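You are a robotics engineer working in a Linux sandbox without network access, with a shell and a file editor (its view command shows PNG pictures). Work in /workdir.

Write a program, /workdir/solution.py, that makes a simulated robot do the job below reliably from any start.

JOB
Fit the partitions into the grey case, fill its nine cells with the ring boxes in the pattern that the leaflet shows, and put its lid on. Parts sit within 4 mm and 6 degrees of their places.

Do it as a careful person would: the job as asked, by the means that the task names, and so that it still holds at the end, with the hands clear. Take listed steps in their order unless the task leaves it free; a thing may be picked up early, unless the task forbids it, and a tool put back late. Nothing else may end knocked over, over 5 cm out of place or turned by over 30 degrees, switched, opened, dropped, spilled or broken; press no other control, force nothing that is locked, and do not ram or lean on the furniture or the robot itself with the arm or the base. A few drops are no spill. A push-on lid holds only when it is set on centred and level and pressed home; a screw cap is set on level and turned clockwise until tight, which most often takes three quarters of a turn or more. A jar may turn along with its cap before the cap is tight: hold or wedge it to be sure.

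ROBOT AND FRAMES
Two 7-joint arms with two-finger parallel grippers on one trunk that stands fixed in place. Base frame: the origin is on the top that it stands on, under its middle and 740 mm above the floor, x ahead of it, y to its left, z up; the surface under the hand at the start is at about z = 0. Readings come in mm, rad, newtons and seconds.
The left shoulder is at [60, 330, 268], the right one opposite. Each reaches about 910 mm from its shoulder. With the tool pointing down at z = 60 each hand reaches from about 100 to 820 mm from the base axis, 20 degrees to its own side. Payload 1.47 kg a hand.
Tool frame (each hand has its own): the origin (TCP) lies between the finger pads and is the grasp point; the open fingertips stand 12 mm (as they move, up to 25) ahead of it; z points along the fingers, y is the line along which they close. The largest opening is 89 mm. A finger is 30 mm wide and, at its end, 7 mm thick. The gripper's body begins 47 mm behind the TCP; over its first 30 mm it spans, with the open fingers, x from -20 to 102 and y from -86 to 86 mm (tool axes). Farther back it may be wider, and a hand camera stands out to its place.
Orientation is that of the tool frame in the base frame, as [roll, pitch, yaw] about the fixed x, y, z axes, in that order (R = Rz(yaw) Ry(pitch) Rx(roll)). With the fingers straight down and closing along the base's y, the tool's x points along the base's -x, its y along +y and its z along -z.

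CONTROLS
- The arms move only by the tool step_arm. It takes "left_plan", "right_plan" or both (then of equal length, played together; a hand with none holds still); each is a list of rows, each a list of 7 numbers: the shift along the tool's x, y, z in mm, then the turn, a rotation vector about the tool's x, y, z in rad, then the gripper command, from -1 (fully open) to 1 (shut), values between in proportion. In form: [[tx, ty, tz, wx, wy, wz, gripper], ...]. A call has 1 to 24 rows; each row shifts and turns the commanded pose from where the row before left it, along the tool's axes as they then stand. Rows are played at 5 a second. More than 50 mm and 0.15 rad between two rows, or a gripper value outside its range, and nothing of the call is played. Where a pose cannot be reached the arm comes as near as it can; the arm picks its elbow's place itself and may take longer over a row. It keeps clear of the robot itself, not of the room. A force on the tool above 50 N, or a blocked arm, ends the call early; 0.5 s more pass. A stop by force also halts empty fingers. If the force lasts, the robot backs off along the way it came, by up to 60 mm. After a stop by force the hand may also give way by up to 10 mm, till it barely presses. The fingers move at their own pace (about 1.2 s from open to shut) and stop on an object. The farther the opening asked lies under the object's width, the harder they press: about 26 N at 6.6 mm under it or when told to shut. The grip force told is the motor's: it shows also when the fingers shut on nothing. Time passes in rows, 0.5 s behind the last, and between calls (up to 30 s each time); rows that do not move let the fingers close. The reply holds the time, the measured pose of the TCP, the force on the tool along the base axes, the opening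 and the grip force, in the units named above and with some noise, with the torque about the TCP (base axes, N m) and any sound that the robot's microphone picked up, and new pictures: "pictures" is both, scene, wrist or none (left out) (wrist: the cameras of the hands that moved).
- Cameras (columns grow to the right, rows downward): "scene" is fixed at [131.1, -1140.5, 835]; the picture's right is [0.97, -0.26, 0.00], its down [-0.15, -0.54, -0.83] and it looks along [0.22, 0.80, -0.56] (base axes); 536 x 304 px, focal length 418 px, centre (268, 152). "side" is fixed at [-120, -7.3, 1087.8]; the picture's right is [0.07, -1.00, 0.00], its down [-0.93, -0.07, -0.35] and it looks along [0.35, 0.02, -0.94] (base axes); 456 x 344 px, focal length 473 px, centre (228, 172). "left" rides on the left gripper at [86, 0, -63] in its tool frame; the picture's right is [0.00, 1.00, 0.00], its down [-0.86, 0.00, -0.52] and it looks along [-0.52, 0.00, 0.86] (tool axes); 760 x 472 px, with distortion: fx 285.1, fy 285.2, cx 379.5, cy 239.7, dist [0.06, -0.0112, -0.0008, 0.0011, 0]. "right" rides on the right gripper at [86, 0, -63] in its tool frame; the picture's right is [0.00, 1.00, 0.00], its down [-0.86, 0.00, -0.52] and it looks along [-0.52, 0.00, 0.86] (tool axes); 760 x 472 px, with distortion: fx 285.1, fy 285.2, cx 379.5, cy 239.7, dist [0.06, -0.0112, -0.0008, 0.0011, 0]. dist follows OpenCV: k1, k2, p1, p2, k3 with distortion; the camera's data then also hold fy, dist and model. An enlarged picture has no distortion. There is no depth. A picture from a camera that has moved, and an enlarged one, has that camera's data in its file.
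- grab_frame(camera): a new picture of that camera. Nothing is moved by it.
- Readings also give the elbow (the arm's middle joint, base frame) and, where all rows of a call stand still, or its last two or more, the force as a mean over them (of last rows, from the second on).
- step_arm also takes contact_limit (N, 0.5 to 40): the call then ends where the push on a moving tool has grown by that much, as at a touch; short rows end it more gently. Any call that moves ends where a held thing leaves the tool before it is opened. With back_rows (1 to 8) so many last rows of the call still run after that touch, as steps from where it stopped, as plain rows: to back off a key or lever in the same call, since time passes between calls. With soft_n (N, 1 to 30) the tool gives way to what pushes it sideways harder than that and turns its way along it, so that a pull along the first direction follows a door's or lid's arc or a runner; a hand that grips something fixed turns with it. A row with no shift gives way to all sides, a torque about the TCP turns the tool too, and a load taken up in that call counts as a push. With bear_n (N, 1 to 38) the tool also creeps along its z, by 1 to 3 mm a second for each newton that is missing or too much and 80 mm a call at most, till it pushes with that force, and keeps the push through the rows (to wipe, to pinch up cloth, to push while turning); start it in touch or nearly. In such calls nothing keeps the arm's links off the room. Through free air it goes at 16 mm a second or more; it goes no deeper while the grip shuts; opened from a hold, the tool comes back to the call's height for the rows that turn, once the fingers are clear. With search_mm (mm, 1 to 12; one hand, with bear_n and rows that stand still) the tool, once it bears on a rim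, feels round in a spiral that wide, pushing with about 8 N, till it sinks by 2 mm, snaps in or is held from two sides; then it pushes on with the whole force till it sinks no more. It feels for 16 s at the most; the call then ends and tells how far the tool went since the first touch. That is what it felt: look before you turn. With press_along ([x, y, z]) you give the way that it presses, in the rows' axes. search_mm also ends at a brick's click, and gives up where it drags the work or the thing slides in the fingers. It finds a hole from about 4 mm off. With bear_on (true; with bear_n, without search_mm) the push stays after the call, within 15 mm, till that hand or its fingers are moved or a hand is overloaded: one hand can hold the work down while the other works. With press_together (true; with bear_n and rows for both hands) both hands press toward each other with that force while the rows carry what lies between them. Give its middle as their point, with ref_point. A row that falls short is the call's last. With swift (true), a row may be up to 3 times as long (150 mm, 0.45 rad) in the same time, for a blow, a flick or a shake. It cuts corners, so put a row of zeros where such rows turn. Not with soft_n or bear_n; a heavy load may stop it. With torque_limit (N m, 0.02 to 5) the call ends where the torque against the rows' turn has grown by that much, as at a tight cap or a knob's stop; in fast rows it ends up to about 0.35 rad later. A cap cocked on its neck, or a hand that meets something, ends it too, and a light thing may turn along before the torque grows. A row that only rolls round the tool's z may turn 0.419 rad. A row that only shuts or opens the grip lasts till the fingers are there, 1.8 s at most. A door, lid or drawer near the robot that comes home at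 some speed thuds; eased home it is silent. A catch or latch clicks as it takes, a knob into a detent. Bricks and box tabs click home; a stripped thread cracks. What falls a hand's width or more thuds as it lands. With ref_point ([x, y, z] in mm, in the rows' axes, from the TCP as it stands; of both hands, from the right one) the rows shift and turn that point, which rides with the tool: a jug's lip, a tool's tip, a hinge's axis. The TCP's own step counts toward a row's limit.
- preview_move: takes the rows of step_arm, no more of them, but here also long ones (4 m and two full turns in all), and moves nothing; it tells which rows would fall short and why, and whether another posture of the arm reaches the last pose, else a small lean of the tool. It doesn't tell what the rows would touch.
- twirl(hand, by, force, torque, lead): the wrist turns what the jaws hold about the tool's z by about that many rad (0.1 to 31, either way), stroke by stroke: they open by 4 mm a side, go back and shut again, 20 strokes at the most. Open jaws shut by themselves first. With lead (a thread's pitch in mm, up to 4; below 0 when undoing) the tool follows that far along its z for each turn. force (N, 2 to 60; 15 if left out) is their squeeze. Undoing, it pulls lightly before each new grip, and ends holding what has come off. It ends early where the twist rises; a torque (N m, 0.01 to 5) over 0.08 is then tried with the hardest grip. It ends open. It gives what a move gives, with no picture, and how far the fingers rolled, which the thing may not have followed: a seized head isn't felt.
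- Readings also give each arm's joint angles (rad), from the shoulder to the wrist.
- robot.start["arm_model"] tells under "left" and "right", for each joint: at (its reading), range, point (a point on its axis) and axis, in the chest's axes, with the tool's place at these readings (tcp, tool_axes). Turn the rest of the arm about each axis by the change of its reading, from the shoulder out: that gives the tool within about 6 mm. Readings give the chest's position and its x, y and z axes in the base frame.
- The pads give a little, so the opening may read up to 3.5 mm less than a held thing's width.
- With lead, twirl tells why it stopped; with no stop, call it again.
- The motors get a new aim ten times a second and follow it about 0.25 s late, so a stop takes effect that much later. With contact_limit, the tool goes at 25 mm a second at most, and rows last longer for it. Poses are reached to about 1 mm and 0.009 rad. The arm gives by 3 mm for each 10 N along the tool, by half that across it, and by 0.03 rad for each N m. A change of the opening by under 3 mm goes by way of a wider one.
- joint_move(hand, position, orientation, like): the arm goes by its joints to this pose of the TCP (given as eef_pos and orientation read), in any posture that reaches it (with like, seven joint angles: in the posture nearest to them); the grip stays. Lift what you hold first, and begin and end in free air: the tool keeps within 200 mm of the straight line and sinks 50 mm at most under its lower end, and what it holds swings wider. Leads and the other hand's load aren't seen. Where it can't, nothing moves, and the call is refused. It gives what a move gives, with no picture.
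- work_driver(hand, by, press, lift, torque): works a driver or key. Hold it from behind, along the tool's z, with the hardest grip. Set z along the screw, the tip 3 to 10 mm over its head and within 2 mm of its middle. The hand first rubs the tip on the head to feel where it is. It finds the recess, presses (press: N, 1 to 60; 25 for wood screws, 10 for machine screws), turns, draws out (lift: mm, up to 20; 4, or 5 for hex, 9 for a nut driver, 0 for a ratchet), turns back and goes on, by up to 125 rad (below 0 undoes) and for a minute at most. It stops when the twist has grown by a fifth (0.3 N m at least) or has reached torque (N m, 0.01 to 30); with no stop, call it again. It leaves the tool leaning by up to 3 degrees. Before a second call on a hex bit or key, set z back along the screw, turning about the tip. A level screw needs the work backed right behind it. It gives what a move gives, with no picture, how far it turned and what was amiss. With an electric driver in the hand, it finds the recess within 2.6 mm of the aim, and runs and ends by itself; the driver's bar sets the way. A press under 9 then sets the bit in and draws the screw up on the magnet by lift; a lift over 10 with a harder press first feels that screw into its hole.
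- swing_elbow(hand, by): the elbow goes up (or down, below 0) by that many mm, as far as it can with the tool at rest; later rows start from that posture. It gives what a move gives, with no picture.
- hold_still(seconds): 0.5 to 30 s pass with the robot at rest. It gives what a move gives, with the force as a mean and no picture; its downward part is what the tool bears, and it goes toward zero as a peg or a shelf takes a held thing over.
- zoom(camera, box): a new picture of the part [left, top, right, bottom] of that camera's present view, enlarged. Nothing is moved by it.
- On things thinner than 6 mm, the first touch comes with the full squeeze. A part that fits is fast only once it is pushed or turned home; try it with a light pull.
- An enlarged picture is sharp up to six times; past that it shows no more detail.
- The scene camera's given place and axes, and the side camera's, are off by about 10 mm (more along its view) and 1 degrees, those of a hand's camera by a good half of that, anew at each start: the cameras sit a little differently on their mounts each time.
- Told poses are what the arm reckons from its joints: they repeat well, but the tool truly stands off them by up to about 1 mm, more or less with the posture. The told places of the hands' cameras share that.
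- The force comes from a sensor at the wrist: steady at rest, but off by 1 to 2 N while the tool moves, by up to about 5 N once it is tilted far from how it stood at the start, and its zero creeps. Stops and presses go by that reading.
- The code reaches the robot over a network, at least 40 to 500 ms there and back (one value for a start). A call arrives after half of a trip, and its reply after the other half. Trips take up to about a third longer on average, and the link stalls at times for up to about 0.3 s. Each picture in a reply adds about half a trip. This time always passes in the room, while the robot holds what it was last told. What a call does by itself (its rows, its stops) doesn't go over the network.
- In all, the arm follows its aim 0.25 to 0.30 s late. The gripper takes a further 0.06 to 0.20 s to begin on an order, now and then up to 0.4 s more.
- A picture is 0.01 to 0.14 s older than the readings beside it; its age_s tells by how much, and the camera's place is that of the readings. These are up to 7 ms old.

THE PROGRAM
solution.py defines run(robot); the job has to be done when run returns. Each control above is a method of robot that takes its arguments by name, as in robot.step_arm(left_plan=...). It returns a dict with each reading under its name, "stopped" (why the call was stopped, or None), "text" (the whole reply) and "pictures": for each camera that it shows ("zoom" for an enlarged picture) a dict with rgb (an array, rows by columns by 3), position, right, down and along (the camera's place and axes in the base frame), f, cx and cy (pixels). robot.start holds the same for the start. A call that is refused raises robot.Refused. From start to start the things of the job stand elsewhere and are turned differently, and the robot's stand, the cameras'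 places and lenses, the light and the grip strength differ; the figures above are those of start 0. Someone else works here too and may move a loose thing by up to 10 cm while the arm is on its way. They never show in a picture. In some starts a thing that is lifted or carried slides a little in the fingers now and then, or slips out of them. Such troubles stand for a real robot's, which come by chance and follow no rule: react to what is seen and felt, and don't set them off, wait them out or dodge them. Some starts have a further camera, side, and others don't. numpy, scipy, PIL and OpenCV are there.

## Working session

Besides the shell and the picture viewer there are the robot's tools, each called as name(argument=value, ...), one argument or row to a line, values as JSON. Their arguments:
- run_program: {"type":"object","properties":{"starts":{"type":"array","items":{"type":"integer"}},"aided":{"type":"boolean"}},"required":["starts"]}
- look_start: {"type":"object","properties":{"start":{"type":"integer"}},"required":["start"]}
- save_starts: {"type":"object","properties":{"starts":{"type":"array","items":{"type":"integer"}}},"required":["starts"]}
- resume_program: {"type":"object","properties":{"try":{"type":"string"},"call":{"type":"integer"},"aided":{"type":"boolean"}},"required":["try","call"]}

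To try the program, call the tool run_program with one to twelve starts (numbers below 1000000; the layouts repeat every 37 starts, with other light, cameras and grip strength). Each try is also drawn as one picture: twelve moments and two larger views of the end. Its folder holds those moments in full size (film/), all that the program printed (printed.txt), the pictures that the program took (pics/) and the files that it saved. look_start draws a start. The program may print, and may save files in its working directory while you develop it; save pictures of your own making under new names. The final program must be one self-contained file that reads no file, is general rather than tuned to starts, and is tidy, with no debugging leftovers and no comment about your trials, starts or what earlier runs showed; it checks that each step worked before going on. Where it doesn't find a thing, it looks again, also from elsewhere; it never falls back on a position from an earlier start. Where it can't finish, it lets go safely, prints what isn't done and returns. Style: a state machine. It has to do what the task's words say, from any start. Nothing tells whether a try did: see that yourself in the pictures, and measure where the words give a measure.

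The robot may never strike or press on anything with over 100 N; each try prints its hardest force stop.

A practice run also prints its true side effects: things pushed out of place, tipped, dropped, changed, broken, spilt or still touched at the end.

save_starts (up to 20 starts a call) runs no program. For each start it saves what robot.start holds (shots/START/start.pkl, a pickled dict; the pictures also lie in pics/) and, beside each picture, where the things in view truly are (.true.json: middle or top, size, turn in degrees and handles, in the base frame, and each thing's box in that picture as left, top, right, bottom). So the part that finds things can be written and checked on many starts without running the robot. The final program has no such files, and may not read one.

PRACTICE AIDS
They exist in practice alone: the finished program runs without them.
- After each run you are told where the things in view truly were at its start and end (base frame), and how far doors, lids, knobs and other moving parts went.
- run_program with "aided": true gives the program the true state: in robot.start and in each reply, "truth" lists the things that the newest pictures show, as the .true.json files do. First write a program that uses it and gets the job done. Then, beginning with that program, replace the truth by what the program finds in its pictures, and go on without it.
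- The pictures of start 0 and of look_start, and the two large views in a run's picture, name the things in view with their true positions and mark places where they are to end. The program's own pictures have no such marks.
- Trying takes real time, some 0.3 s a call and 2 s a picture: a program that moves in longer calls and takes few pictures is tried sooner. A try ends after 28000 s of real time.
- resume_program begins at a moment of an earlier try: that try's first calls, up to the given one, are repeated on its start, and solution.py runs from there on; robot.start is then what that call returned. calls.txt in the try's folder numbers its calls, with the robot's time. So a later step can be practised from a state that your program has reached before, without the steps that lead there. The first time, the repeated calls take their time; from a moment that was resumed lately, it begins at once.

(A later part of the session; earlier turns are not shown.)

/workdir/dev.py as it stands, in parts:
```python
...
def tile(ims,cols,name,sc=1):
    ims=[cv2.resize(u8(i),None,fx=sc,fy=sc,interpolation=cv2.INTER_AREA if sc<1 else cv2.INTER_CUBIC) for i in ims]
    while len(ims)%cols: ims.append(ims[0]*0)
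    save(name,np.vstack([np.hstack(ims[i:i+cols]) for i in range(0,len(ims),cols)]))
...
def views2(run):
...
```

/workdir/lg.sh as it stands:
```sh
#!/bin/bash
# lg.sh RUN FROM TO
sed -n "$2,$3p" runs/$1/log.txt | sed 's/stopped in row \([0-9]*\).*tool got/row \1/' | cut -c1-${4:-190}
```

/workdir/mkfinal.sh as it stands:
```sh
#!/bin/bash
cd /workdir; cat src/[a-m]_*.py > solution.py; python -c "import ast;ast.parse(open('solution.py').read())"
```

run_program(
  starts=[40,46,51,56,59,64,70,72],
  aided=true,
)

```text
start 40: the program ran to its end; ended at 266 s after 123 calls; force stops 0; side effects: none; picture: runs/050_start40/film.png
truly, at the start (base frame, mm): long partition middle [179.0, -265.0, 17.0], turned -90.0 degrees; short partition middle [247.0, -265.0, 17.0], turned -90.0 degrees; long partition middle [213.0, -265.0, 17.0], turned -90.0 degrees; short partition middle [281.0, -265.0, 17.0], turned -90.0 degrees; red ring box middle [123.0, 202.0, 20.0], turned -53.0 degrees; green ring box middle [306.0, 423.0, 20.0], turned -57.0 degrees; blue ring box middle [79.0, -116.0, 20.0], turned -24.0 degrees; cream ring box middle [224.0, 207.0, 20.0], turned 80.0 degrees; yellow ring box middle [153.0, -32.0, 20.0], turned -112.0 degrees; cream ring box middle [145.0, 52.0, 20.0], turned -146.0 degrees; blue ring box middle [266.0, 285.0, 20.0], turned 15.0 degrees; green ring box middle [342.0, 220.0, 20.0], turned 81.0 degrees; red ring box middle [364.0, 314.0, 20.0], turned 70.0 degrees; window lid middle [534.0, -289.0, 24.0], turned -73.0 degrees; case leaflet middle [538.0, 95.0, 133.0], turned -90.0 degrees; trade case middle [315.0, -10.0, 13.0], turned -90.0 degrees
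truly, at the end (base frame, mm): long partition middle [203.0, -27.0, 2.0], turned -90.0 degrees; short partition middle [247.0, -265.0, 17.0], turned -90.0 degrees; long partition middle [342.0, -11.0, 14.0], turned -90.0 degrees; short partition middle [281.0, -265.0, 17.0], turned -90.0 degrees; red ring box middle [123.0, 202.0, 20.0], turned -53.0 degrees; green ring box middle [306.0, 423.0, 20.0], turned -57.0 degrees; blue ring box middle [79.0, -116.0, 20.0], turned -24.0 degrees; cream ring box middle [224.0, 207.0, 20.0], turned 80.0 degrees; yellow ring box middle [152.0, -32.0, 20.0], turned -112.0 degrees; cream ring box middle [145.0, 52.0, 20.0], turned -146.0 degrees; blue ring box middle [266.0, 285.0, 20.0], turned 15.0 degrees; green ring box middle [342.0, 220.0, 20.0], turned 81.0 degrees; red ring box middle [364.0, 314.0, 20.0], turned 70.0 degrees; window lid middle [534.0, -289.0, 24.0], turned -73.0 degrees
staged_carry: staged
staged_carry: the left arm was stopped on its way
Not done: long partition at (-28, 0) in the case; short partition at (0, 34) in the case; short partition at (0, -34) in the case; blue ring box at (5
END t 266 calls 123 pics 42 cpu 60

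start 46: the program ran to its end; ended at 346 s after 178 calls; force stops 0; side effects: none; picture: runs/050_start46/film.png
truly, at the start (base frame, mm): long partition middle [229.0, -315.0, 17.0], turned -90.0 degrees; short partition middle [297.0, -315.0, 17.0], turned -90.0 degrees; long partition middle [263.0, -315.0, 17.0], turned -90.0 degrees; short partition middle [331.0, -315.0, 17.0], turned -90.0 degrees; red ring box middle [317.0, 150.0, 20.0], turned 67.0 degrees; green ring box middle [425.0, 275.0, 20.0], turned 120.0 degrees; blue ring box middle [450.0, 149.0, 20.0], turned 165.0 degrees; cream ring box middle [190.0, 259.0, 20.0], turned -35.0 degrees; yellow ring box middle [558.0, 335.0, 20.0], turned -13.0 degrees; cream ring box middle [172.0, 113.0, 20.0], turned 108.0 degrees; blue ring box middle [281.0, 230.0, 20.0], turned -99.0 degrees; green ring box middle [194.0, -53.0, 20.0], turned 35.0 degrees; red ring box middle [306.0, 399.0, 20.0], turned 101.0 degrees; window lid middle [550.0, -338.0, 24.0], turned 78.0 degrees; case leaflet middle [618.0, 35.0, 133.0], turned -91.0 degrees; trade case middle [365.0, -60.0, 13.0], turned -90.0 degrees
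truly, at the end (base frame, mm): long partition middle [337.0, -59.0, 14.0], turned -90.0 degrees; short partition middle [365.0, -93.0, 14.0], turned 0.0 degrees; long partition middle [393.0, -60.0, 14.0], turned -90.0 degrees; short partition middle [365.0, -26.0, 14.0], turned 0.0 degrees; red ring box middle [317.0, 150.0, 20.0], turned 67.0 degrees; green ring box middle [423.0, -61.0, 23.0], turned 90.0 degrees; blue ring box middle [450.0, 149.0, 20.0], turned 165.0 degrees; cream ring box middle [190.0, 259.0, 20.0], turned -35.0 degrees; yellow ring box middle [558.0, 335.0, 20.0], turned -13.0 degrees; cream ring box middle [172.0, 113.0, 20.0], turned 108.0 degrees; blue ring box middle [281.0, 230.0, 20.0], turned -99.0 degrees; green ring box middle [194.0, -53.0, 20.0], turned 35.0 degrees; red ring box middle [306.0, 399.0, 20.0], turned 101.0 degrees; window lid middle [550.0, -338.0, 24.0], turned 78.0 degrees; trade case middle [365.0, -60.0, 13.0], turned -90.0 degrees; case leaflet middle [618.0, 35.0, 133.0], turned -91.0 degrees
staged_carry: staged
staged_carry: staged
staged_carry: staged
Not done: blue ring box at (56, 68) in the case; red ring box at (56, -68) in the case; cream ring box at (0, 68) in the case; yellow ring box at (0, 
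END t 346 calls 178 pics 52 cpu 58

start 51: the program ran to its end; ended at 537 s after 256 calls; force stops 0; side effects: none; picture: runs/050_start51/film.png
truly, at the start (base frame, mm): long partition middle [179.0, -265.0, 17.0], turned -90.0 degrees; short partition middle [247.0, -265.0, 17.0], turned -90.0 degrees; long partition middle [213.0, -265.0, 17.0], turned -90.0 degrees; short partition middle [281.0, -265.0, 17.0], turned -90.0 degrees; red ring box middle [341.0, 311.0, 20.0], turned -89.0 degrees; green ring box middle [389.0, 243.0, 20.0], turned -7.0 degrees; blue ring box middle [155.0, -4.0, 20.0], turned 56.0 degrees; cream ring box middle [127.0, 83.0, 20.0], turned 20.0 degrees; yellow ring box middle [255.0, 258.0, 20.0], turned 157.0 degrees; cream ring box middle [421.0, 466.0, 20.0], turned -66.0 degrees; blue ring box middle [170.0, 254.0, 20.0], turned 47.0 degrees; green ring box middle [400.0, 157.0, 20.0], turned -133.0 degrees; red ring box middle [234.0, 408.0, 20.0], turned -85.0 degrees; window lid middle [468.0, -318.0, 24.0], turned -95.0 degrees; case leaflet middle [567.0, 74.0, 133.0], turned -87.0 degrees; trade case middle [315.0, -10.0, 13.0], turned -90.0 degrees
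truly, at the end (base frame, mm): long partition middle [287.0, -10.0, 14.0], turned 90.0 degrees; short partition middle [316.0, -43.0, 14.0], turned 0.0 degrees; long partition middle [343.0, -10.0, 14.0], turned -90.0 degrees; short partition middle [316.0, 24.0, 14.0], turned 0.0 degrees; red ring box middle [341.0, 311.0, 20.0], turned -89.0 degrees; green ring box middle [389.0, 243.0, 20.0], turned -7.0 degrees; blue ring box middle [155.0, -4.0, 20.0], turned 56.0 degrees; cream ring box middle [127.0, 83.0, 20.0], turned 20.0 degrees; yellow ring box middle [255.0, 258.0, 20.0], turned 157.0 degrees; cream ring box middle [421.0, 466.0, 20.0], turned -66.0 degrees; blue ring box middle [170.0, 254.0, 20.0], turned 47.0 degrees; green ring box middle [371.0, -10.0, 23.0], turned -90.0 degrees; red ring box middle [234.0, 408.0, 20.0], turned -85.0 degrees; window lid middle [468.0, -318.0, 24.0], turned -95.0 degrees; trade case middle [315.0, -10.0, 13.0], turned -90.0 degrees; case leaflet middle [567.0, 74.0, 133.0], turned -87.0 degrees
staged_carry: staged
staged_carry: the left arm was stopped on its way
staged_carry: staged
staged_carry: staged
staged_carry: staged
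Not done: blue ring box at (56, 68) in the case; red ring box at (56, -68) in the case; cream ring box at (0, 68) in the case; yellow ring box at (0, 
END t 536 calls 256 pics 60 cpu 66

start 56: the program ran to its end; ended at 381 s after 185 calls; force stops 0; side effects: none; picture: runs/050_start56/film.png
truly, at the start (base frame, mm): long partition middle [229.0, -315.0, 17.0], turned -90.0 degrees; short partition middle [297.0, -315.0, 17.0], turned -90.0 degrees; long partition middle [263.0, -315.0, 17.0], turned -90.0 degrees; short partition middle [331.0, -315.0, 17.0], turned -90.0 degrees; red ring box middle [206.0, 288.0, 20.0], turned -146.0 degrees; green ring box middle [266.0, 140.0, 20.0], turned 173.0 degrees; blue ring box middle [172.0, -202.0, 20.0], turned -44.0 degrees; cream ring box middle [177.0, 142.0, 20.0], turned -41.0 degrees; yellow ring box middle [371.0, 176.0, 20.0], turned 166.0 degrees; cream ring box middle [225.0, 394.0, 20.0], turned 139.0 degrees; blue ring box middle [226.0, 3.0, 20.0], turned -80.0 degrees; green ring box middle [489.0, -29.0, 20.0], turned -82.0 degrees; red ring box middle [330.0, 407.0, 20.0], turned 35.0 degrees; window lid middle [587.0, -382.0, 24.0], turned -171.0 degrees; trade case middle [365.0, -60.0, 13.0], turned -90.0 degrees; case leaflet middle [624.0, 20.0, 133.0], turned -90.0 degrees
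truly, at the end (base frame, mm): long partition middle [338.0, -61.0, 14.0], turned -90.0 degrees; short partition middle [366.0, -95.0, 14.0], turned 0.0 degrees; long partition middle [394.0, -61.0, 14.0], turned -90.0 degrees; short partition middle [366.0, -27.0, 14.0], turned 0.0 degrees; red ring box middle [206.0, 288.0, 20.0], turned -146.0 degrees; green ring box middle [421.0, -62.0, 23.0], turned 90.0 degrees; blue ring box middle [172.0, -202.0, 20.0], turned -44.0 degrees; cream ring box middle [177.0, 142.0, 20.0], turned -41.0 degrees; yellow ring box middle [371.0, 176.0, 20.0], turned 166.0 degrees; cream ring box middle [225.0, 394.0, 20.0], turned 139.0 degrees; blue ring box middle [226.0, 3.0, 20.0], turned -80.0 degrees; green ring box middle [489.0, -29.0, 20.0], turned -82.0 degrees; red ring box middle [330.0, 407.0, 20.0], turned 35.0 degrees; window lid middle [587.0, -382.0, 24.0], turned -171.0 degrees; trade case middle [366.0, -60.0, 13.0], turned -90.0 degrees; case leaflet middle [624.0, 20.0, 133.0], turned -90.0 degrees
staged_carry: staged
approach: the long partition is not where it was
staged_carry: staged
Not done: blue ring box at (56, 68) in the case; red ring box at (56, -68) in the case; cream ring box at (0, 68) in the case; yellow ring box at (0, 
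END t 381 calls 185 pics 50 cpu 54

start 59: the program ran to its end; ended at 375 s after 184 calls; force stops 0; side effects: none; picture: runs/050_start59/film.png
truly, at the start (base frame, mm): long partition middle [229.0, -315.0, 17.0], turned -90.0 degrees; short partition middle [297.0, -315.0, 17.0], turned -90.0 degrees; long partition middle [263.0, -315.0, 17.0], turned -90.0 degrees; short partition middle [331.0, -315.0, 17.0], turned -90.0 degrees; red ring box middle [248.0, 264.0, 20.0], turned 0.0 degrees; green ring box middle [439.0, 108.0, 20.0], turned 99.0 degrees; blue ring box middle [613.0, 300.0, 20.0], turned 83.0 degrees; cream ring box middle [262.0, 115.0, 20.0], turned 95.0 degrees; yellow ring box middle [416.0, 351.0, 20.0], turned 26.0 degrees; cream ring box middle [126.0, 166.0, 20.0], turned 113.0 degrees; blue ring box middle [200.0, -89.0, 20.0], turned 69.0 degrees; green ring box middle [112.0, 46.0, 20.0], turned 73.0 degrees; red ring box middle [267.0, 411.0, 20.0], turned -112.0 degrees; window lid middle [557.0, -371.0, 24.0], turned 138.0 degrees; trade case middle [365.0, -60.0, 13.0], turned -90.0 degrees; case leaflet middle [616.0, 23.0, 133.0], turned -91.0 degrees
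truly, at the end (base frame, mm): long partition middle [338.0, -61.0, 14.0], turned -90.0 degrees; short partition middle [365.0, -95.0, 14.0], turned 0.0 degrees; long partition middle [393.0, -61.0, 14.0], turned -90.0 degrees; short partition middle [366.0, -27.0, 14.0], turned 0.0 degrees; red ring box middle [248.0, 264.0, 20.0], turned 0.0 degrees; green ring box middle [420.0, -61.0, 23.0], turned 89.0 degrees; cream ring box middle [262.0, 115.0, 20.0], turned 95.0 degrees; yellow ring box middle [416.0, 351.0, 20.0], turned 26.0 degrees; cream ring box middle [126.0, 166.0, 20.0], turned 113.0 degrees; blue ring box middle [200.0, -89.0, 20.0], turned 69.0 degrees; green ring box middle [112.0, 46.0, 20.0], turned 73.0 degrees; red ring box middle [267.0, 411.0, 20.0], turned -112.0 degrees; window lid middle [557.0, -371.0, 24.0], turned 138.0 degrees; trade case middle [366.0, -61.0, 13.0], turned -90.0 degrees; case leaflet middle [616.0, 23.0, 133.0], turned -91.0 degrees
staged_carry: staged
staged_carry: staged
staged_carry: staged
Not done: blue ring box at (56, 68) in the case; red ring box at (56, -68) in the case; cream ring box at (0, 68) in the case; yellow ring box at (0, 
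END t 375 calls 184 pics 50 cpu 55

start 64: the program ran to its end; ended at 476 s after 217 calls; force stops 0; side effects: none; picture: runs/050_start64/film.png
truly, at the start (base frame, mm): long partition middle [229.0, -315.0, 17.0], turned -90.0 degrees; short partition middle [297.0, -315.0, 17.0], turned -90.0 degrees; long partition middle [263.0, -315.0, 17.0], turned -90.0 degrees; short partition middle [331.0, -315.0, 17.0], turned -90.0 degrees; red ring box middle [520.0, 288.0, 20.0], turned 43.0 degrees; green ring box middle [393.0, 127.0, 20.0], turned 14.0 degrees; blue ring box middle [489.0, 11.0, 20.0], turned 96.0 degrees; cream ring box middle [279.0, 334.0, 20.0], turned 44.0 degrees; yellow ring box middle [157.0, -78.0, 20.0], turned 136.0 degrees; cream ring box middle [445.0, 261.0, 20.0], turned 79.0 degrees; blue ring box middle [369.0, 198.0, 20.0], turned 20.0 degrees; green ring box middle [270.0, 123.0, 20.0], turned 39.0 degrees; red ring box middle [219.0, 26.0, 20.0], turned 63.0 degrees; window lid middle [542.0, -382.0, 24.0], turned -168.0 degrees; case leaflet middle [624.0, 20.0, 133.0], turned -90.0 degrees; trade case middle [365.0, -60.0, 13.0], turned -90.0 degrees
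truly, at the end (base frame, mm): long partition middle [338.0, -60.0, 14.0], turned 90.0 degrees; short partition middle [366.0, -26.0, 14.0], turned 0.0 degrees; long partition middle [394.0, -60.0, 14.0], turned -90.0 degrees; short partition middle [365.0, -94.0, 14.0], turned 0.0 degrees; red ring box middle [520.0, 288.0, 20.0], turned 43.0 degrees; green ring box middle [421.0, -63.0, 23.0], turned 90.0 degrees; blue ring box middle [489.0, 11.0, 20.0], turned 96.0 degrees; cream ring box middle [279.0, 334.0, 20.0], turned 44.0 degrees; yellow ring box middle [157.0, -78.0, 20.0], turned 136.0 degrees; cream ring box middle [445.0, 261.0, 20.0], turned 79.0 degrees; blue ring box middle [369.0, 198.0, 20.0], turned 20.0 degrees; green ring box middle [270.0, 123.0, 20.0], turned 39.0 degrees; red ring box middle [219.0, 26.0, 20.0], turned 63.0 degrees; window lid middle [542.0, -382.0, 24.0], turned -168.0 degrees; trade case middle [366.0, -60.0, 13.0], turned -90.0 degrees; case leaflet middle [624.0, 20.0, 133.0], turned -90.0 degrees
grasp: the long partition is not between the fingers
search: the left arm was stopped on its way
grasp: the long partition is not between the fingers
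recover: the long partition is not between the fingers
staged_carry: staged
staged_carry: staged
Not done: blue ring box at (56, 68) in the case; red ring box at (56, -68) in the case; cream ring box at (0, 68) in the case; yellow ring box at (0, 
END t 475 calls 217 pics 56 cpu 62

start 70: the program ran to its end; ended at 217 s after 96 calls; force stops 0; side effects: none; picture: runs/050_start70/film.png
truly, at the start (base frame, mm): long partition middle [229.0, -315.0, 17.0], turned -90.0 degrees; short partition middle [297.0, -315.0, 17.0], turned -90.0 degrees; long partition middle [263.0, -315.0, 17.0], turned -90.0 degrees; short partition middle [331.0, -315.0, 17.0], turned -90.0 degrees; red ring box middle [430.0, 331.0, 20.0], turned 54.0 degrees; green ring box middle [260.0, 271.0, 20.0], turned 156.0 degrees; blue ring box middle [331.0, 193.0, 20.0], turned -167.0 degrees; cream ring box middle [128.0, 195.0, 20.0], turned 99.0 degrees; yellow ring box middle [420.0, 129.0, 20.0], turned -47.0 degrees; cream ring box middle [154.0, 30.0, 20.0], turned -22.0 degrees; blue ring box middle [347.0, 392.0, 20.0], turned 48.0 degrees; green ring box middle [174.0, -108.0, 20.0], turned -4.0 degrees; red ring box middle [205.0, 183.0, 20.0], turned -117.0 degrees; window lid middle [543.0, -376.0, 24.0], turned -112.0 degrees; case leaflet middle [599.0, 3.0, 133.0], turned -92.0 degrees; trade case middle [365.0, -60.0, 13.0], turned -90.0 degrees
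truly, at the end (base frame, mm): long partition middle [392.0, -59.0, 14.0], turned -90.0 degrees; short partition middle [297.0, -315.0, 17.0], turned -90.0 degrees; long partition middle [273.0, -316.0, 17.0], turned -90.0 degrees; short partition middle [331.0, -315.0, 17.0], turned -90.0 degrees; red ring box middle [430.0, 331.0, 20.0], turned 54.0 degrees; green ring box middle [260.0, 271.0, 20.0], turned 156.0 degrees; blue ring box middle [331.0, 193.0, 20.0], turned -167.0 degrees; cream ring box middle [128.0, 195.0, 20.0], turned 99.0 degrees; yellow ring box middle [420.0, 129.0, 20.0], turned -47.0 degrees; cream ring box middle [154.0, 30.0, 20.0], turned -22.0 degrees; blue ring box middle [347.0, 392.0, 20.0], turned 48.0 degrees; green ring box middle [174.0, -108.0, 20.0], turned -4.0 degrees; red ring box middle [205.0, 183.0, 20.0], turned -117.0 degrees; window lid middle [543.0, -376.0, 24.0], turned -112.0 degrees
staged_carry: staged
Not done: long partition at (-28, 0) in the case; short partition at (0, 34) in the case; short partition at (0, -34) in the case; blue ring box at (5
END t 217 calls 96 pics 36 cpu 54

start 72: the program ran to its end; ended at 485 s after 221 calls; force stops 0; side effects: none; picture: runs/050_start72/film.png
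truly, at the start (base frame, mm): long partition middle [179.0, -265.0, 17.0], turned -90.0 degrees; short partition middle [247.0, -265.0, 17.0], turned -90.0 degrees; long partition middle [213.0, -265.0, 17.0], turned -90.0 degrees; short partition middle [281.0, -265.0, 17.0], turned -90.0 degrees; red ring box middle [367.0, 225.0, 20.0], turned -72.0 degrees; green ring box middle [265.0, 232.0, 20.0], turned -108.0 degrees; blue ring box middle [216.0, 148.0, 20.0], turned -137.0 degrees; cream ring box middle [430.0, 152.0, 20.0], turned -180.0 degrees; yellow ring box middle [206.0, 372.0, 20.0], turned 176.0 degrees; cream ring box middle [437.0, 40.0, 20.0], turned -88.0 degrees; blue ring box middle [110.0, 104.0, 20.0], turned -47.0 degrees; green ring box middle [130.0, 0.0, 20.0], turned -22.0 degrees; red ring box middle [42.0, 197.0, 20.0], turned 121.0 degrees; window lid middle [532.0, -319.0, 24.0], turned -125.0 degrees; case leaflet middle [574.0, 70.0, 133.0], turned -90.0 degrees; trade case middle [315.0, -10.0, 13.0], turned -90.0 degrees
truly, at the end (base frame, mm): long partition middle [286.0, -9.0, 14.0], turned 90.0 degrees; short partition middle [247.0, -265.0, 17.0], turned -90.0 degrees; long partition middle [342.0, -9.0, 14.0], turned -90.0 degrees; short partition middle [309.0, -266.0, 2.0], turned -89.0 degrees; red ring box middle [367.0, 225.0, 20.0], turned -72.0 degrees; green ring box middle [265.0, 232.0, 20.0], turned -108.0 degrees; blue ring box middle [216.0, 148.0, 20.0], turned -137.0 degrees; cream ring box middle [430.0, 152.0, 20.0], turned -180.0 degrees; yellow ring box middle [206.0, 372.0, 20.0], turned 176.0 degrees; cream ring box middle [437.0, 40.0, 20.0], turned -88.0 degrees; blue ring box middle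 [110.0, 104.0, 20.0], turned -47.0 degrees; green ring box middle [130.0, 0.0, 20.0], turned -22.0 degrees; red ring box middle [42.0, 197.0, 20.0], turned 121.0 degrees; window lid middle [532.0, -319.0, 24.0], turned -125.0 degrees
staged_carry: staged
staged_carry: staged
staged_carry: staged
pinch_up: the fingers did not get down beside the short partition
pinch_up: the fingers did not get down beside the short partition
Not done: short partition at (0, 34) in the case; short partition at (0, -34) in the case; blue ring box at (56, 68) in the case; green ring box at (5
END t 485 calls 221 pics 67 cpu 93
```

```bash
cd /workdir && ./mkfinal.sh; for r in 40 51 64; do echo == $r; grep -n -B7 -A3 "stopped joint_move" runs/050_start$r/log.txt | cut -c1-420; done
```

```text
== 40
115-[126s #64] choose
116-    -> long partition at (-28, 0) in the case: left cost 7.8 from [ 167.4 -265.5   18. ] yaw 87.9 tilt 89.6 grasp [ 85.5 -24.4   0.2] w 22.0 open 32.0 tilt 90
117-       onward right meeting [330.   0. 170.] yaw 139.9 tilt 0.0 grasp [-20.    0.   21.7] tilt 0
118-[126s #64] pinch_up
119-[143s #68] grasp
120-[148s #70] carry
121-    #72 CLOSE joint_move left wall 195 leaflet 185 deviation 310 q [ 0.85  0.06 -0.13  2.08  0.5   1.64 -0.53] from [ 0.85  0.05 -0.13  2.08  0.5   1.64 -0.53] like [ 0.21  0.21 -0.09  2.39  1.07  1.86 -1.11] reach [691.5 583.4]
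122:    #72 stopped joint_move: stopped (left hand): the held thing left the tool; the commanded pose is now the measured one pos [232.7  21.4 221.6] F [-0.8 -0.2 -0.4] w 0.0
123-staged_carry: the left arm was stopped on its way
124-[150s #72] recover
125-[150s #72] choose
== 51
119-[123s #59] approach
120-    pic 17 call 63 tool [ 178.4 -229.6  115.6]
121-    measure long partition: [ 177.9 -264.9   17. ] yaw -90.1 tilt 0.0 err [-1.1  0.1  0. ] yaw -0.1
122-    saw 0, known 13
123-[127s #63] reach
124-[132s #64] grasp
125-[137s #66] carry
126:    #67 stopped joint_move: stopped (left hand): the held thing left the tool; the commanded pose is now the measured one pos [285.7  25.7  89.8] F [ 1.3 -0.3  0.1] w 0.0
127-staged_carry: the left arm was stopped on its way
128-[139s #67] recover
129-[142s #69] choose
== 64
106-[88s #39] reach
107-[92s #40] grasp
108-grasp: the long partition is not between the fingers
109-[96s #42] recover
110-[96s #42] choose
111-[96s #42] search
112-    #43 CLOSE joint_move left wall 145 leaflet 365 deviation 140 q [ 1.62  0.79 -0.46  1.34  0.36  1.09  2.68] from [ 1.62  0.79 -0.46  1.34  0.36  1.09  2.68] like [ 1.43  0.73 -0.25  0.98  0.17  1.45  2.  ] reach [742.3 532.3]
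113:    #43 stopped joint_move: stopped (left hand): the held thing left the tool; the commanded pose is now the measured one pos [ 229.7 -294.9  101.5] F [0.  0.1 0.2] w 0.0
114-search: the left arm was stopped on its way
115-[97s #43] recover
116-[97s #43] choose
```

```bash
cd /workdir && for r in 40 70; do echo == $r; n=$(grep -n "STAGED fall" runs/050_start$r/log.txt | tail -1 | cut -d: -f1); ./lg.sh 050_start$r $n $((n+75)) 200 | grep -v "^      "; done
```

```text
== 40
    STAGED fall of long partition 0 [ 180.7 -245.5  110.8]
staged_carry: staged
[100s #47] recover
[100s #47] choose
[100s #47] search
    pic 12 call 49 tool [ 197.  -247.6  240.7]
    saw 1, known 13
[101s #49] examine
    pic 13 call 54 tool [ 232.6 -336.2  186.3]
    pic 14 call 58 tool [ 152.8 -187.3  205.6]
    pic 15 call 62 tool [ 161.9 -223.   160.6]
    pic 16 call 64 tool [ 185.6 -196.2  208.7]
    saw 1, known 13
    saw 1, known 13
    saw 3, known 13
    saw 1, known 13
    saw 1, known 13
    sighting [ 160.5 -271.     0. ] yaw 87.0 tilt 0.0
    last part long partition [ 167.4 -265.5   18. ] yaw 87.9 tilt 89.6 err [-0.6  1.5  1. ] yaw -0.1 [([168.0, -267.0, 17.0], 90), ([342.0, -11.0, 14.0], 0)]
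    cpu 4.3
[126s #64] choose
    -> long partition at (-28, 0) in the case: left cost 7.8 from [ 167.4 -265.5   18. ] yaw 87.9 tilt 89.6 grasp [ 85.5 -24.4   0.2] w 22.0 open 32.0 tilt 90
[126s #64] pinch_up
[143s #68] grasp
[148s #70] carry
    #72 CLOSE joint_move left wall 195 leaflet 185 deviation 310 q [ 0.85  0.06 -0.13  2.08  0.5   1.64 -0.53] from [ 0.85  0.05 -0.13  2.08  0.5   1.64 -0.53] like [ 0.21  0.21 -0.09  2.39  1.07  1.8
    #72 stopped joint_move: stopped (left hand): the held thing left the tool; the commanded pose is now the measured one pos [232.7  21.4 221.6] F [-0.8 -0.2 -0.4] w 0.0
staged_carry: the left arm was stopped on its way
[150s #72] recover
[150s #72] choose
[150s #72] search
    pic 17 call 74 tool [217.4  21.6 240.2]
    saw 8, known 13
[153s #74] examine
    pic 18 call 76 tool [ 196.5 -113.3  205.1]
    pic 19 call 78 tool [197.   56.7 205.2]
    pic 20 call 80 tool [205.5 -25.4 180.3]
    pic 21 call 82 tool [202.4 -28.4 180.2]
    saw 7, known 13
    saw 3, known 13
    saw 7, known 13
    saw 5, known 13
    saw 3, known 13
    sighting [204.3 -27.4   0. ] yaw 90.0 tilt 0.0
    last part long partition [202.1 -25.8   1.9] yaw 89.9 tilt 91.7 err [-0.9  1.2 -0.1] yaw -0.1 [([203.0, -27.0, 2.0], 90), ([342.0, -11.0, 14.0], 0)]
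    cpu 4.0
[165s #82] choose
[165s #82] reconsider
[165s #82] search
    pic 22 call 84 tool [187.3 -28.6 240.6]
    saw 9, known 13
[176s #84] examine
    pic 23 call 86 tool [ 167.  -104.2  205.3]
    pic 24 call 88 tool [196.8  58.7 205.3]
    pic 25 call 90 tool [205.4 -23.7 180.4]
    pic 26 call 92 tool [202.3 -27.  180.2]
    saw 8, known 13
== 70
    STAGED fall of long partition 0.18032338202142356 [ 261.9 -336.   111.3]
staged_carry: staged
[70s #29] recover
[70s #29] choose
[70s #29] search
    pic 9 call 31 tool [ 266.7 -303.7  240.6]
    saw 1, known 11
[73s #31] examine
    pic 10 call 33 tool [ 259.7 -236.6  205.2]
    pic 11 call 35 tool [ 267.  -318.6  180.7]
    pic 12 call 37 tool [ 264.1 -323.3  180.4]
    saw 1, known 11
    saw 1, known 11
    saw 1, known 11
    saw 0, known 11
    sighting [ 266.1 -320.9    0. ] yaw 90.0 tilt 0.0
    last part long partition [ 271.5 -315.6   18.7] yaw 90.3 tilt 87.6 err [-1.5  0.4  1.7] yaw 0.3 [([229.0, -315.0, 17.0], 0), ([273.0, -316.0, 17.0], 90)]
    cpu 3.2
[87s #37] choose
    -> long partition at (28, 0) in the case: left cost 2.6 from [ 228.1 -315.4   17. ] yaw -90.1 tilt 0.0 grasp [-20.    0.   21.7] w 3 open 14.0 tilt 0
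[87s #37] approach
    pic 13 call 41 tool [ 227.6 -296.3  113.9]
    measure long partition: [ 227.1 -314.1   17. ] yaw -89.9 tilt 0.0 err [-1.9  0.9  0. ] yaw 0.1
    saw 0, known 12
[93s #41] reach
[97s #42] grasp
[101s #44] carry
[103s #45] line_up
    pic 14 call 47 tool [390.5 -41.6  67.8]
    held: [390.3 -60.3  46.1] yaw -89.5 tilt 0.0 err [-1.7  0.7  0.1] yaw 0.5 vs expected [-1.1 -0.4  0. ] yaw 0.2 tilt 0.0
    case ok True moved [-0.3  0.9] 0.04 err [-1.4  0.6] 0.02
[104s #47] set_partition
    #49 stopped step_arm: row 14 pos [391.8 -36.5  60.1] F [ 0.1 -0.3 -0.3] w 2.7
    #50 stopped step_arm: row 10 pos [392.2 -39.5  35.7] F [0.  0.7 0.5] w 2.7
    lowered: gap 0.0 F [0.  0.7 0.5] T [-9.  4.  2.]
[112s #50] release
[115s #52] verify
    pic 15 call 54 tool [331.4 -39.3  96. ]
    case ok True moved [-0.5  0.4] -0.06 err [-1.9  0. ] -0.04
    in_place True: [ 0.7 -0.3 -0.3] yaw -0.2 tilt 0.9
[116s #54] choose
[116s #54] reconsider
[116s #54] search
    pic 16 call 56 tool [ 276.6 -304.4  240.3]
    saw 1, known 11
[119s #56] examine
    pic 17 call 58 tool [ 261.  -237.1  205.5]
    pic 18 call 60 tool [ 268.5 -319.7  180. ]
    pic 19 call 62 tool [ 265.7 -324.1  180.4]
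    saw 1, known 11
    saw 1, known 11
    saw 1, known 11
    saw 0, known 11
    sighting [ 267.4 -321.6    0. ] yaw 90.0 tilt 0.0
    last part long partition [ 271.4 -315.6   17.9] yaw 90.2 tilt 87.8 err [-1.6  0.4  0.9] yaw 0.2 [([392.0, -59.0, 14.0], 0), ([273.0, -316.0, 17.0], 90)]
    cpu 3.2
[133s #62] choose
[133s #62] reconsider
[133s #62] search
    pic 20 call 64 tool [ 277.1 -303.4  240.2]
    saw 1, known 11
[138s #64] examine
    pic 21 call 66 tool [ 259.2 -235.9  205.9]
    pic 22 call 68 tool [ 266.4 -317.7  179.6]
    pic 23 call 70 tool [ 264.4 -322.8  181. ]
    saw 1, known 11
    saw 1, known 11
    saw 1, known 11
    saw 0, known 11
    sighting [ 266.1 -320.5    0. ] yaw 90.0 tilt 0.0
    last part long partition [ 271.5 -315.4   18.3] yaw 90.1 tilt 90.0 err [-1.5  0.6  1.3] yaw 0.1 [([392.0, -59.0, 14.0], 0), ([273.0, -316.0, 17.0], 90)]
    cpu 3.5
[151s #70] choose
```

```bash
cd /workdir && n=$(grep -n "STAGED fall" runs/050_start72/log.txt | tail -1 | cut -d: -f1); ./lg.sh 050_start72 $n $((n+110)) 200 | grep -v "^      \|saw \|pic "; grep -n "pic " runs/050_start72/log.txt | tail -1; python - <<'E'
from dev import *
ims=[]
for run,k in (('050_start72',-2),('050_start72',-4),('050_start70',-2),('050_start40',-2)):
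    L=views2(run); ims.append(L[k]['view']().rgb*1.3)
tile(ims,2,'h.png',0.85)
E
```

```text
    STAGED fall of short partition 0 [ 279.2 -268.7  112. ]
staged_carry: staged
[251s #125] recover
[251s #125] choose
[251s #125] search
[254s #127] examine
    sighting [ 310.9 -265.2    0. ] yaw 90.0 tilt 0.0
    last part short partition [ 308.5 -266.     2.2] yaw 91.0 tilt 91.6 err [-0.5  0.   0.2] yaw -0.0 [([247.0, -265.0, 17.0], 0), ([309.0, -266.0, 2.0], 90)]
    cpu 3.2
[265s #133] choose
    -> short partition at (0, 34) in the case: right cost 9.8 from [ 308.5 -266.     2.2] yaw 91.0 tilt 91.6 grasp [67.4 24.2 -0.7] w 22.0 open 32.0 tilt 92
[265s #133] pinch_up
    #139 stopped step_arm: row 8 pos [ 307.9 -198.4   39.7] F [0.  0.1 0.6] w 31.8
pinch_up: the fingers did not get down beside the short partition
[285s #139] recover
[287s #140] choose
    -> short partition at (0, 34) in the case: left cost 9.9 from [ 308.5 -266.     2.2] yaw 91.0 tilt 91.6 grasp [-67.6  24.2  -0.7] w 22.0 open 32.0 tilt 92
[287s #140] pinch_up
    #146 stopped step_arm: row 8 pos [ 309.7 -333.4   40.1] F [0.6 0.3 0.9] w 31.8
pinch_up: the fingers did not get down beside the short partition
[302s #146] recover
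[304s #147] choose
    STAGED no plan
    STAGED no plan
[304s #147] reconsider
[304s #147] search
[307s #149] examine
    sighting [ 311.1 -266.     0. ] yaw 90.0 tilt 0.0
    last part short partition [ 308.7 -265.9    2.2] yaw 91.0 tilt 92.6 err [-0.3  0.1  0.2] yaw 0.0 [([247.0, -265.0, 17.0], 0), ([309.0, -266.0, 2.0], 90)]
    cpu 3.5
[318s #155] choose
[318s #155] search
[324s #157] examine
    sighting [ 309.8 -266.6    0. ] yaw 90.0 tilt 0.0
    last part short partition [ 308.6 -265.8    2.6] yaw 91.0 tilt 91.7 err [-0.4  0.2  0.6] yaw 0.0 [([247.0, -265.0, 17.0], 0), ([309.0, -266.0, 2.0], 90)]
    cpu 3.5
[338s #163] choose
[338s #163] reconsider
[338s #163] search
[344s #165] examine
    sighting [ 308.8 -266.6    0. ] yaw 90.0 tilt 0.0
    last part short partition [ 308.6 -265.7    2.8] yaw 91.0 tilt 91.8 err [-0.4  0.3  0.8] yaw 0.0 [([247.0, -265.0, 17.0], 0), ([309.0, -266.0, 2.0], 90)]
    cpu 3.5
[358s #171] choose
[358s #171] search
[364s #173] examine
    sighting [ 310.2 -266.2    0. ] yaw 90.0 tilt 0.0
    last part short partition [ 308.7 -266.     2.4] yaw 91.1 tilt 93.1 err [-0.3  0.   0.4] yaw 0.1 [([247.0, -265.0, 17.0], 0), ([309.0, -266.0, 2.0], 90)]
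    cpu 3.3
[377s #179] choose
[377s #179] reconsider
[377s #179] search
368:    pic 66 call 219 tool [ 306.2 -269.1  180.7]
```

View /workdir/tmp/h.png

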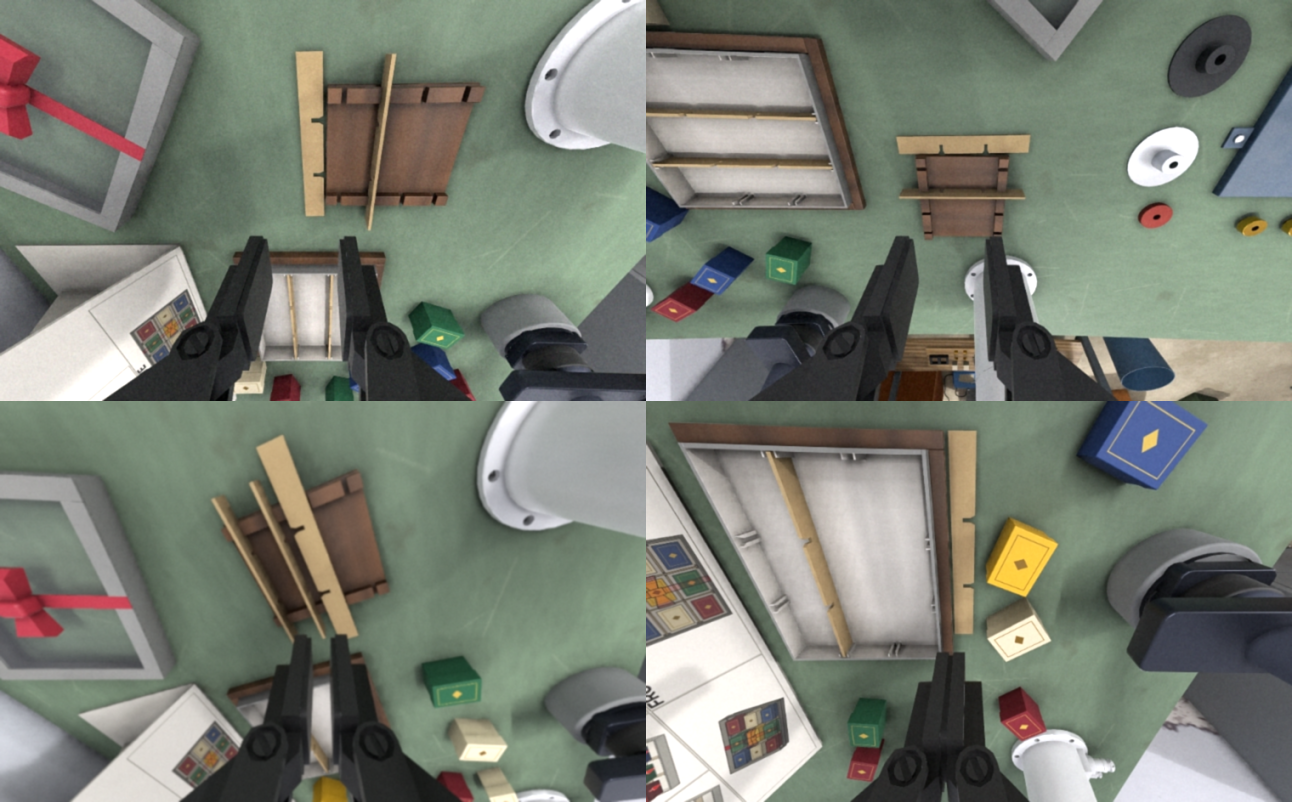

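```bash
cd /workdir && cat src/k_loose.py; sed -n 85,116p runs/050_start64/log.txt | cut -c1-200
```

```text
# ---------------------------------------------------------------- finding parts that have fallen

TABLE_BACK = -20.0
BOX_SEAM = 4.0
LID_LEANING = 36.0  # the height of its middle when it has come down on the packed case with one side


def surface(part):
    return of(part.colour) if part.kind == "box" else any_card


def known_blocks(table):
    return [(place, half + 2) for part in table.parts for place, half in part.blocks] + table.stands()


def case_walls(table):
    return tray_blocks(table.case, CASE_HALF, CASE_WALL, CASE_RIM)


def spot_fallen(view, table, part):
    """The rough place of a patch of the part's colour and size that no known part explains, or None."""
    if part.kind == "lid":
        return next(iter(lid_spots(view, sheet_under([view], 4.0, 400), LID_LEANING)), None)
    sheet, (length, narrow, wide) = sheet_under([view], 2.0, 300), part.half
    own, = sheet.layers([view], 0, lambda rgb: surface(part)(rgb) > 20)
    own *= ~hidden(view.eye, sheet.points.reshape(-1, 3), known_blocks(table)).reshape(own.shape)
    own *= (sheet.points[..., 1] > table.fence - 30) & (sheet.points[..., 0] > TABLE_BACK)
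    rim = 14 if part.kind == "box" else 8
    patches = [(own, 0.8, [(0, 0, length - 4, narrow)]), (own, 0.2, [(0, 0, length, wide)]),
               (own, -0.8, frame_patch(length + rim, wide + rim, 8))]
    found = sheet.match(patches, np.radians(np.arange(0, 180, 3)), 0.42, 100)
    return found[0][1] if found else None


def notch_mark(view, part, place):
    """How well the picture agrees with this way up for a partition, which has its notches at one edge."""
    along, opens = NOTCH[part.kind]
    spots = [[(end * along, 0, edge * opens * depth) for end in (1, -1) for depth in (5, 7, 9)] for edge in (-1, 1)]
    return np.subtract(*any_card(view.sample(apply(place, spots))[0]).mean(1))


def top_mark(view, part, place):
    """How well the picture agrees with this way up for a box, which has a diamond on top and a seam round its upper half."""
    eye, score = apply(inverse(place), view.eye), 0.0
    facing = np.abs(eye) - part.half > 0.2 * np.linalg.norm(eye)
    if facing[2] and eye[2] > 0:
        angles = np.linspace(0, 2 * math.pi, 12, endpoint=False)
        spots = [np.column_stack([radius * np.cos(angles), radius * np.sin(angles), np.full(12, part.half[2])]) for radius in (2, 10.5)]
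        colours, clear = view.sample(apply(place, spots))
        score += clear.all() * (min(30, np.subtract(*np.median(ink(part.colour)(colours), 1))) - 4)
    for axis in np.flatnonzero(facing[:2]):
        across, along = np.eye(3)[[axis, 1 - axis]] * part.half
        line = np.sign(eye[axis]) * across + np.linspace(-0.7, 0.7, 20)[:, None] * along
        colours, clear = view.sample(apply(place, line + UP * (BOX_SEAM + np.arange(-4.5, 4.6, 0.5))[:, None, None]))
        shade = 100 * np.log(colours.sum(2) + 10).mean(1)
        score += clear.all() * np.clip((np.minimum(shade[:-10], shade[10:]) - shade[5:-5]).max() - 0.5, -0.5, 5)
    return score


def stencil(view, part):
    """The view with the part's colour made bright and all else dark; for a box, thin lines of that colour are left out."""
    level = surface(part)(view.rgb).astype(np.float32)
    twin = copy.copy(view)
    twin.clear = view.clear
    twin.rgb = cv2.merge([cv2.morphologyEx(level, cv2.MORPH_OPEN, np.ones((3, 3) if part.kind == "box" else (1, 1)))] * 3)
    return twin


class Silhouette:
    """Scores poses of a block by how much unexplained area of its colour, less other area, it covers in a view."""

    CORNERS = np.array(list(itertools.product((-1, 1), repeat=3)))
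    FACES = np.array([(0, 1, 3, 2), (4, 6, 7, 5), (0, 4, 5, 1), (2, 3, 7, 6), (0, 2, 6, 4), (1, 5, 7, 3)])

    def __init__(self, view, table, part):
        self.view, self.half = view, part.half
        own = np.clip(view.rgb[..., 0] / 20 - 1, -1, 1) * view.clear
        others = [(other.pose, other.half + 2, str(other) != str(part)) for other in table.parts]
        for place, half, unlike in others + [(*wall, True) for wall in case_walls(table)]:
            covered = np.zeros(own.shape, np.uint8)
            corners = view.pixels(apply(place, self.CORNERS * half))
            cv2.fillConvexPoly(covered, cv2.convexHull(corners.astype(np.int32)), 1)
            own[covered > 0] = np.maximum(own[covered > 0], -0.15) * unlike
        self.sums = np.cumsum(own, 1, np.float32)

    def scores(self, centres, turned):
        """The sum over each face that is turned to the camera is taken along the face's border."""
        corners = self.view.pixels(centres[:, None] + self.CORNERS * self.half @ turned.transpose(0, 2, 1))
        start = corners[:, self.FACES].astype(np.float32)
        run = np.roll(start, -1, 2) - start
        count = 5 + int(self.half.max() / 10)
        border = start[..., None, :] + run[..., None, :] * ((np.arange(count, dtype=np.float32) + 0.5) / count)[:, None]
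        sums = cv2.remap(self.sums, border.reshape(len(centres), -1, 2), None, cv2.INTER_LINEAR, borderMode=cv2.BORDER_REPLICATE)
        faces = (sums.reshape(border.shape[:-1]).mean(3) * run[..., 1]).sum(2)
        facing = ((start[..., 0] + run[..., 0] / 2) * run[..., 1]).sum(2) < 0
        return -(faces * facing).sum(1)


def likely_poses(views, table, part, rough):
    """Poses that suit the views, the best first: many are tried at random, and the best of them are bettered step by step."""
    silhouettes, dice = [Silhouette(view, table, part) for view in views], np.random.default_rng(0)

    def scores(centres, turned):
        centres[:, 2] = np.maximum(centres[:, 2], np.abs(turned[:, 2]) @ part.half - 1)
        return sum(silhouette.scores(centres, turned) for silhouette in silhouettes)

    count, kept = 4000, 24
    centres = np.array([place_on_level(views[0], rough, z) for z in dice.uniform(0, 70, count)]) + dice.normal(0, 10, (count, 3))
    spread = 3.0 if part.kind == "box" else 0.08
    turned = rough[:3, :3] @ Rotation.from_euler("xyz", dice.normal(0, (3.0, spread, spread), (count, 3))).as_matrix()
    best = np.argsort(-scores(centres, turned))[:kept]
    for size in np.geomspace(8, 0.8, 18):
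        steps = dice.normal(0, size, (kept, 40, 6)) * dice.random((kept, 40, 1)) * (np.arange(40) > 0)[:, None]
        levers = np.hypot(np.roll(part.half, 1), np.roll(part.half, 2))
        centres = (centres[best, None] + steps[..., :3]).reshape(-1, 3)
        turned = np.repeat(turned[best], 40, 0) @ Rotation.from_rotvec(steps[..., 3:].reshape(-1, 3) / levers).as_matrix()
        score = scores(centres, turned)
        best = score.reshape(kept, 40).argmax(1) + 40 * np.arange(kept)
    return [pose(centres[i], turned[i]) for i in best[np.argsort(-score[best])]]


def fit_leaning_lid(views, rough):
    """The pose of a lid that may rest on other things with any side or corner; or None."""
    starts = [flat_pose(*place_on_level(views[0], rough, LID_LEANING + rise), yaw_of(rough) + turn)
              for rise in (-16, 0, 18) for turn in (-0.1, 0, 0.1)]
    fits = [Fit(views, lambda eye: lid_top(), start, (10, 10, 10, 0.1, 0.1, 0.08), (20, 12, 6, 3, 2)) for start in starts]
    best = max(fits, key=lambda fit: fit.quality(300))
    return best.pose if best.quality(300) > 0.55 else None


def fit_fallen(views, table, part, rough):
    """The pose of a part that may lie in any way, from its outline in several views; or None."""
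    if part.kind == "lid":
        return fit_leaning_lid(views, rough)
    model, stencils = functools.partial(outline, part.half, mix(1, 0, 0)), [stencil(view, part) for view in views]
    loose = (4, 4, 4, 0.15, 0.15, 0.15) if part.kind == "box" else (6, 4, 4, 0.3, 0.05, 0.05)
    fits = [Fit(stencils, model, start, loose, (12, 8, 4, 2), known_blocks(table) + case_walls(table))
            for start in likely_poses(stencils, table, part, rough)[:8]]
    best = max(fits, key=lambda fit: fit.quality(60, within=1))
    if best.quality(60, within=2) < 0.55:
        return None
    rolled = [best.pose @ pose(matrix=rot((turn * math.pi / 2, 0, 0))) for turn in range(0, 4, 1 if part.kind == "box" else 2)]
    if part.kind != "box" and abs(best.pose[2, 2]) > 0.85:
        upright = min(rolled, key=tilt_of)
        roll = math.atan2(upright[2, 1], upright[2, 2])
        return upright @ pose(matrix=rot((-roll if abs(roll) < 0.12 else 0, 0, 0)))
    mark = top_mark if part.kind == "box" else notch_mark
    return max(rolled, key=lambda place: sum(mark(view, part, place) for view in views))
[61s #23] grasp
[65s #25] carry
[67s #26] line_up
    pic 9 call 28 tool [393.5 -81.6  66.6]
    held: [393.9 -61.4  45.2] yaw -89.9 tilt 0.3 err [ 0.9 -2.4  9.2] yaw 0.1 vs expected [-0.7  0.6  0. ] yaw -0.0 tilt 0.0
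    case ok True moved [ 0.1 -0.7] 0.02 err [ 0.5 -1.3] 0.10
[69s #28] set_partition
    #30 stopped step_arm: stopped in row 12 (left hand): the force on the tool changed by as much as was asked; the commanded pose now lies on the row's line, as far along as the tool got pos [392.7 -
    #31 stopped step_arm: stopped in row 9 (left hand): the force on the tool changed by as much as was asked; the commanded pose now lies on the row's line, as far along as the tool got pos [393.8 -8
    lowered: gap 9.5 F [-0.6 -0.1  0.7] T [15. -7. -1.]
[77s #31] release
[80s #33] verify
    pic 10 call 35 tool [332.6 -80.9 104.8]
    case ok True moved [0.1 0.1] 0.08 err [ 0.6 -1.2] 0.18
    in_place True: [ 1.3 -0.3 -0. ] yaw 0.0 tilt 0.6
[81s #35] choose
    -> long partition at (-28, 0) in the case: left cost 2.5 from [ 230.1 -315.2   17. ] yaw -89.8 tilt 0.0 grasp [-20.    0.   21.7] w 3 open 14.0 tilt 0
[81s #35] approach
    pic 11 call 39 tool [ 231.1 -295.3  113.9]
    measure long partition: [ 229.7 -315.    17. ] yaw -89.8 tilt 0.0 err [ 0.7 -0.   0. ] yaw 0.2
    saw 0, known 13
[88s #39] reach
[92s #40] grasp
grasp: the long partition is not between the fingers
[96s #42] recover
[96s #42] choose
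[96s #42] search
    #43 CLOSE joint_move left wall 145 leaflet 365 deviation 140 q [ 1.62  0.79 -0.46  1.34  0.36  1.09  2.68] from [ 1.62  0.79 -0.46  1.34  0.36  1.09  2.68] like [ 1.43  0.73 -0.25  0.98  0.17  1.4
    #43 stopped joint_move: stopped (left hand): the held thing left the tool; the commanded pose is now the measured one pos [ 229.7 -294.9  101.5] F [0.  0.1 0.2] w 0.0
search: the left arm was stopped on its way
[97s #43] recover
[97s #43] choose
```

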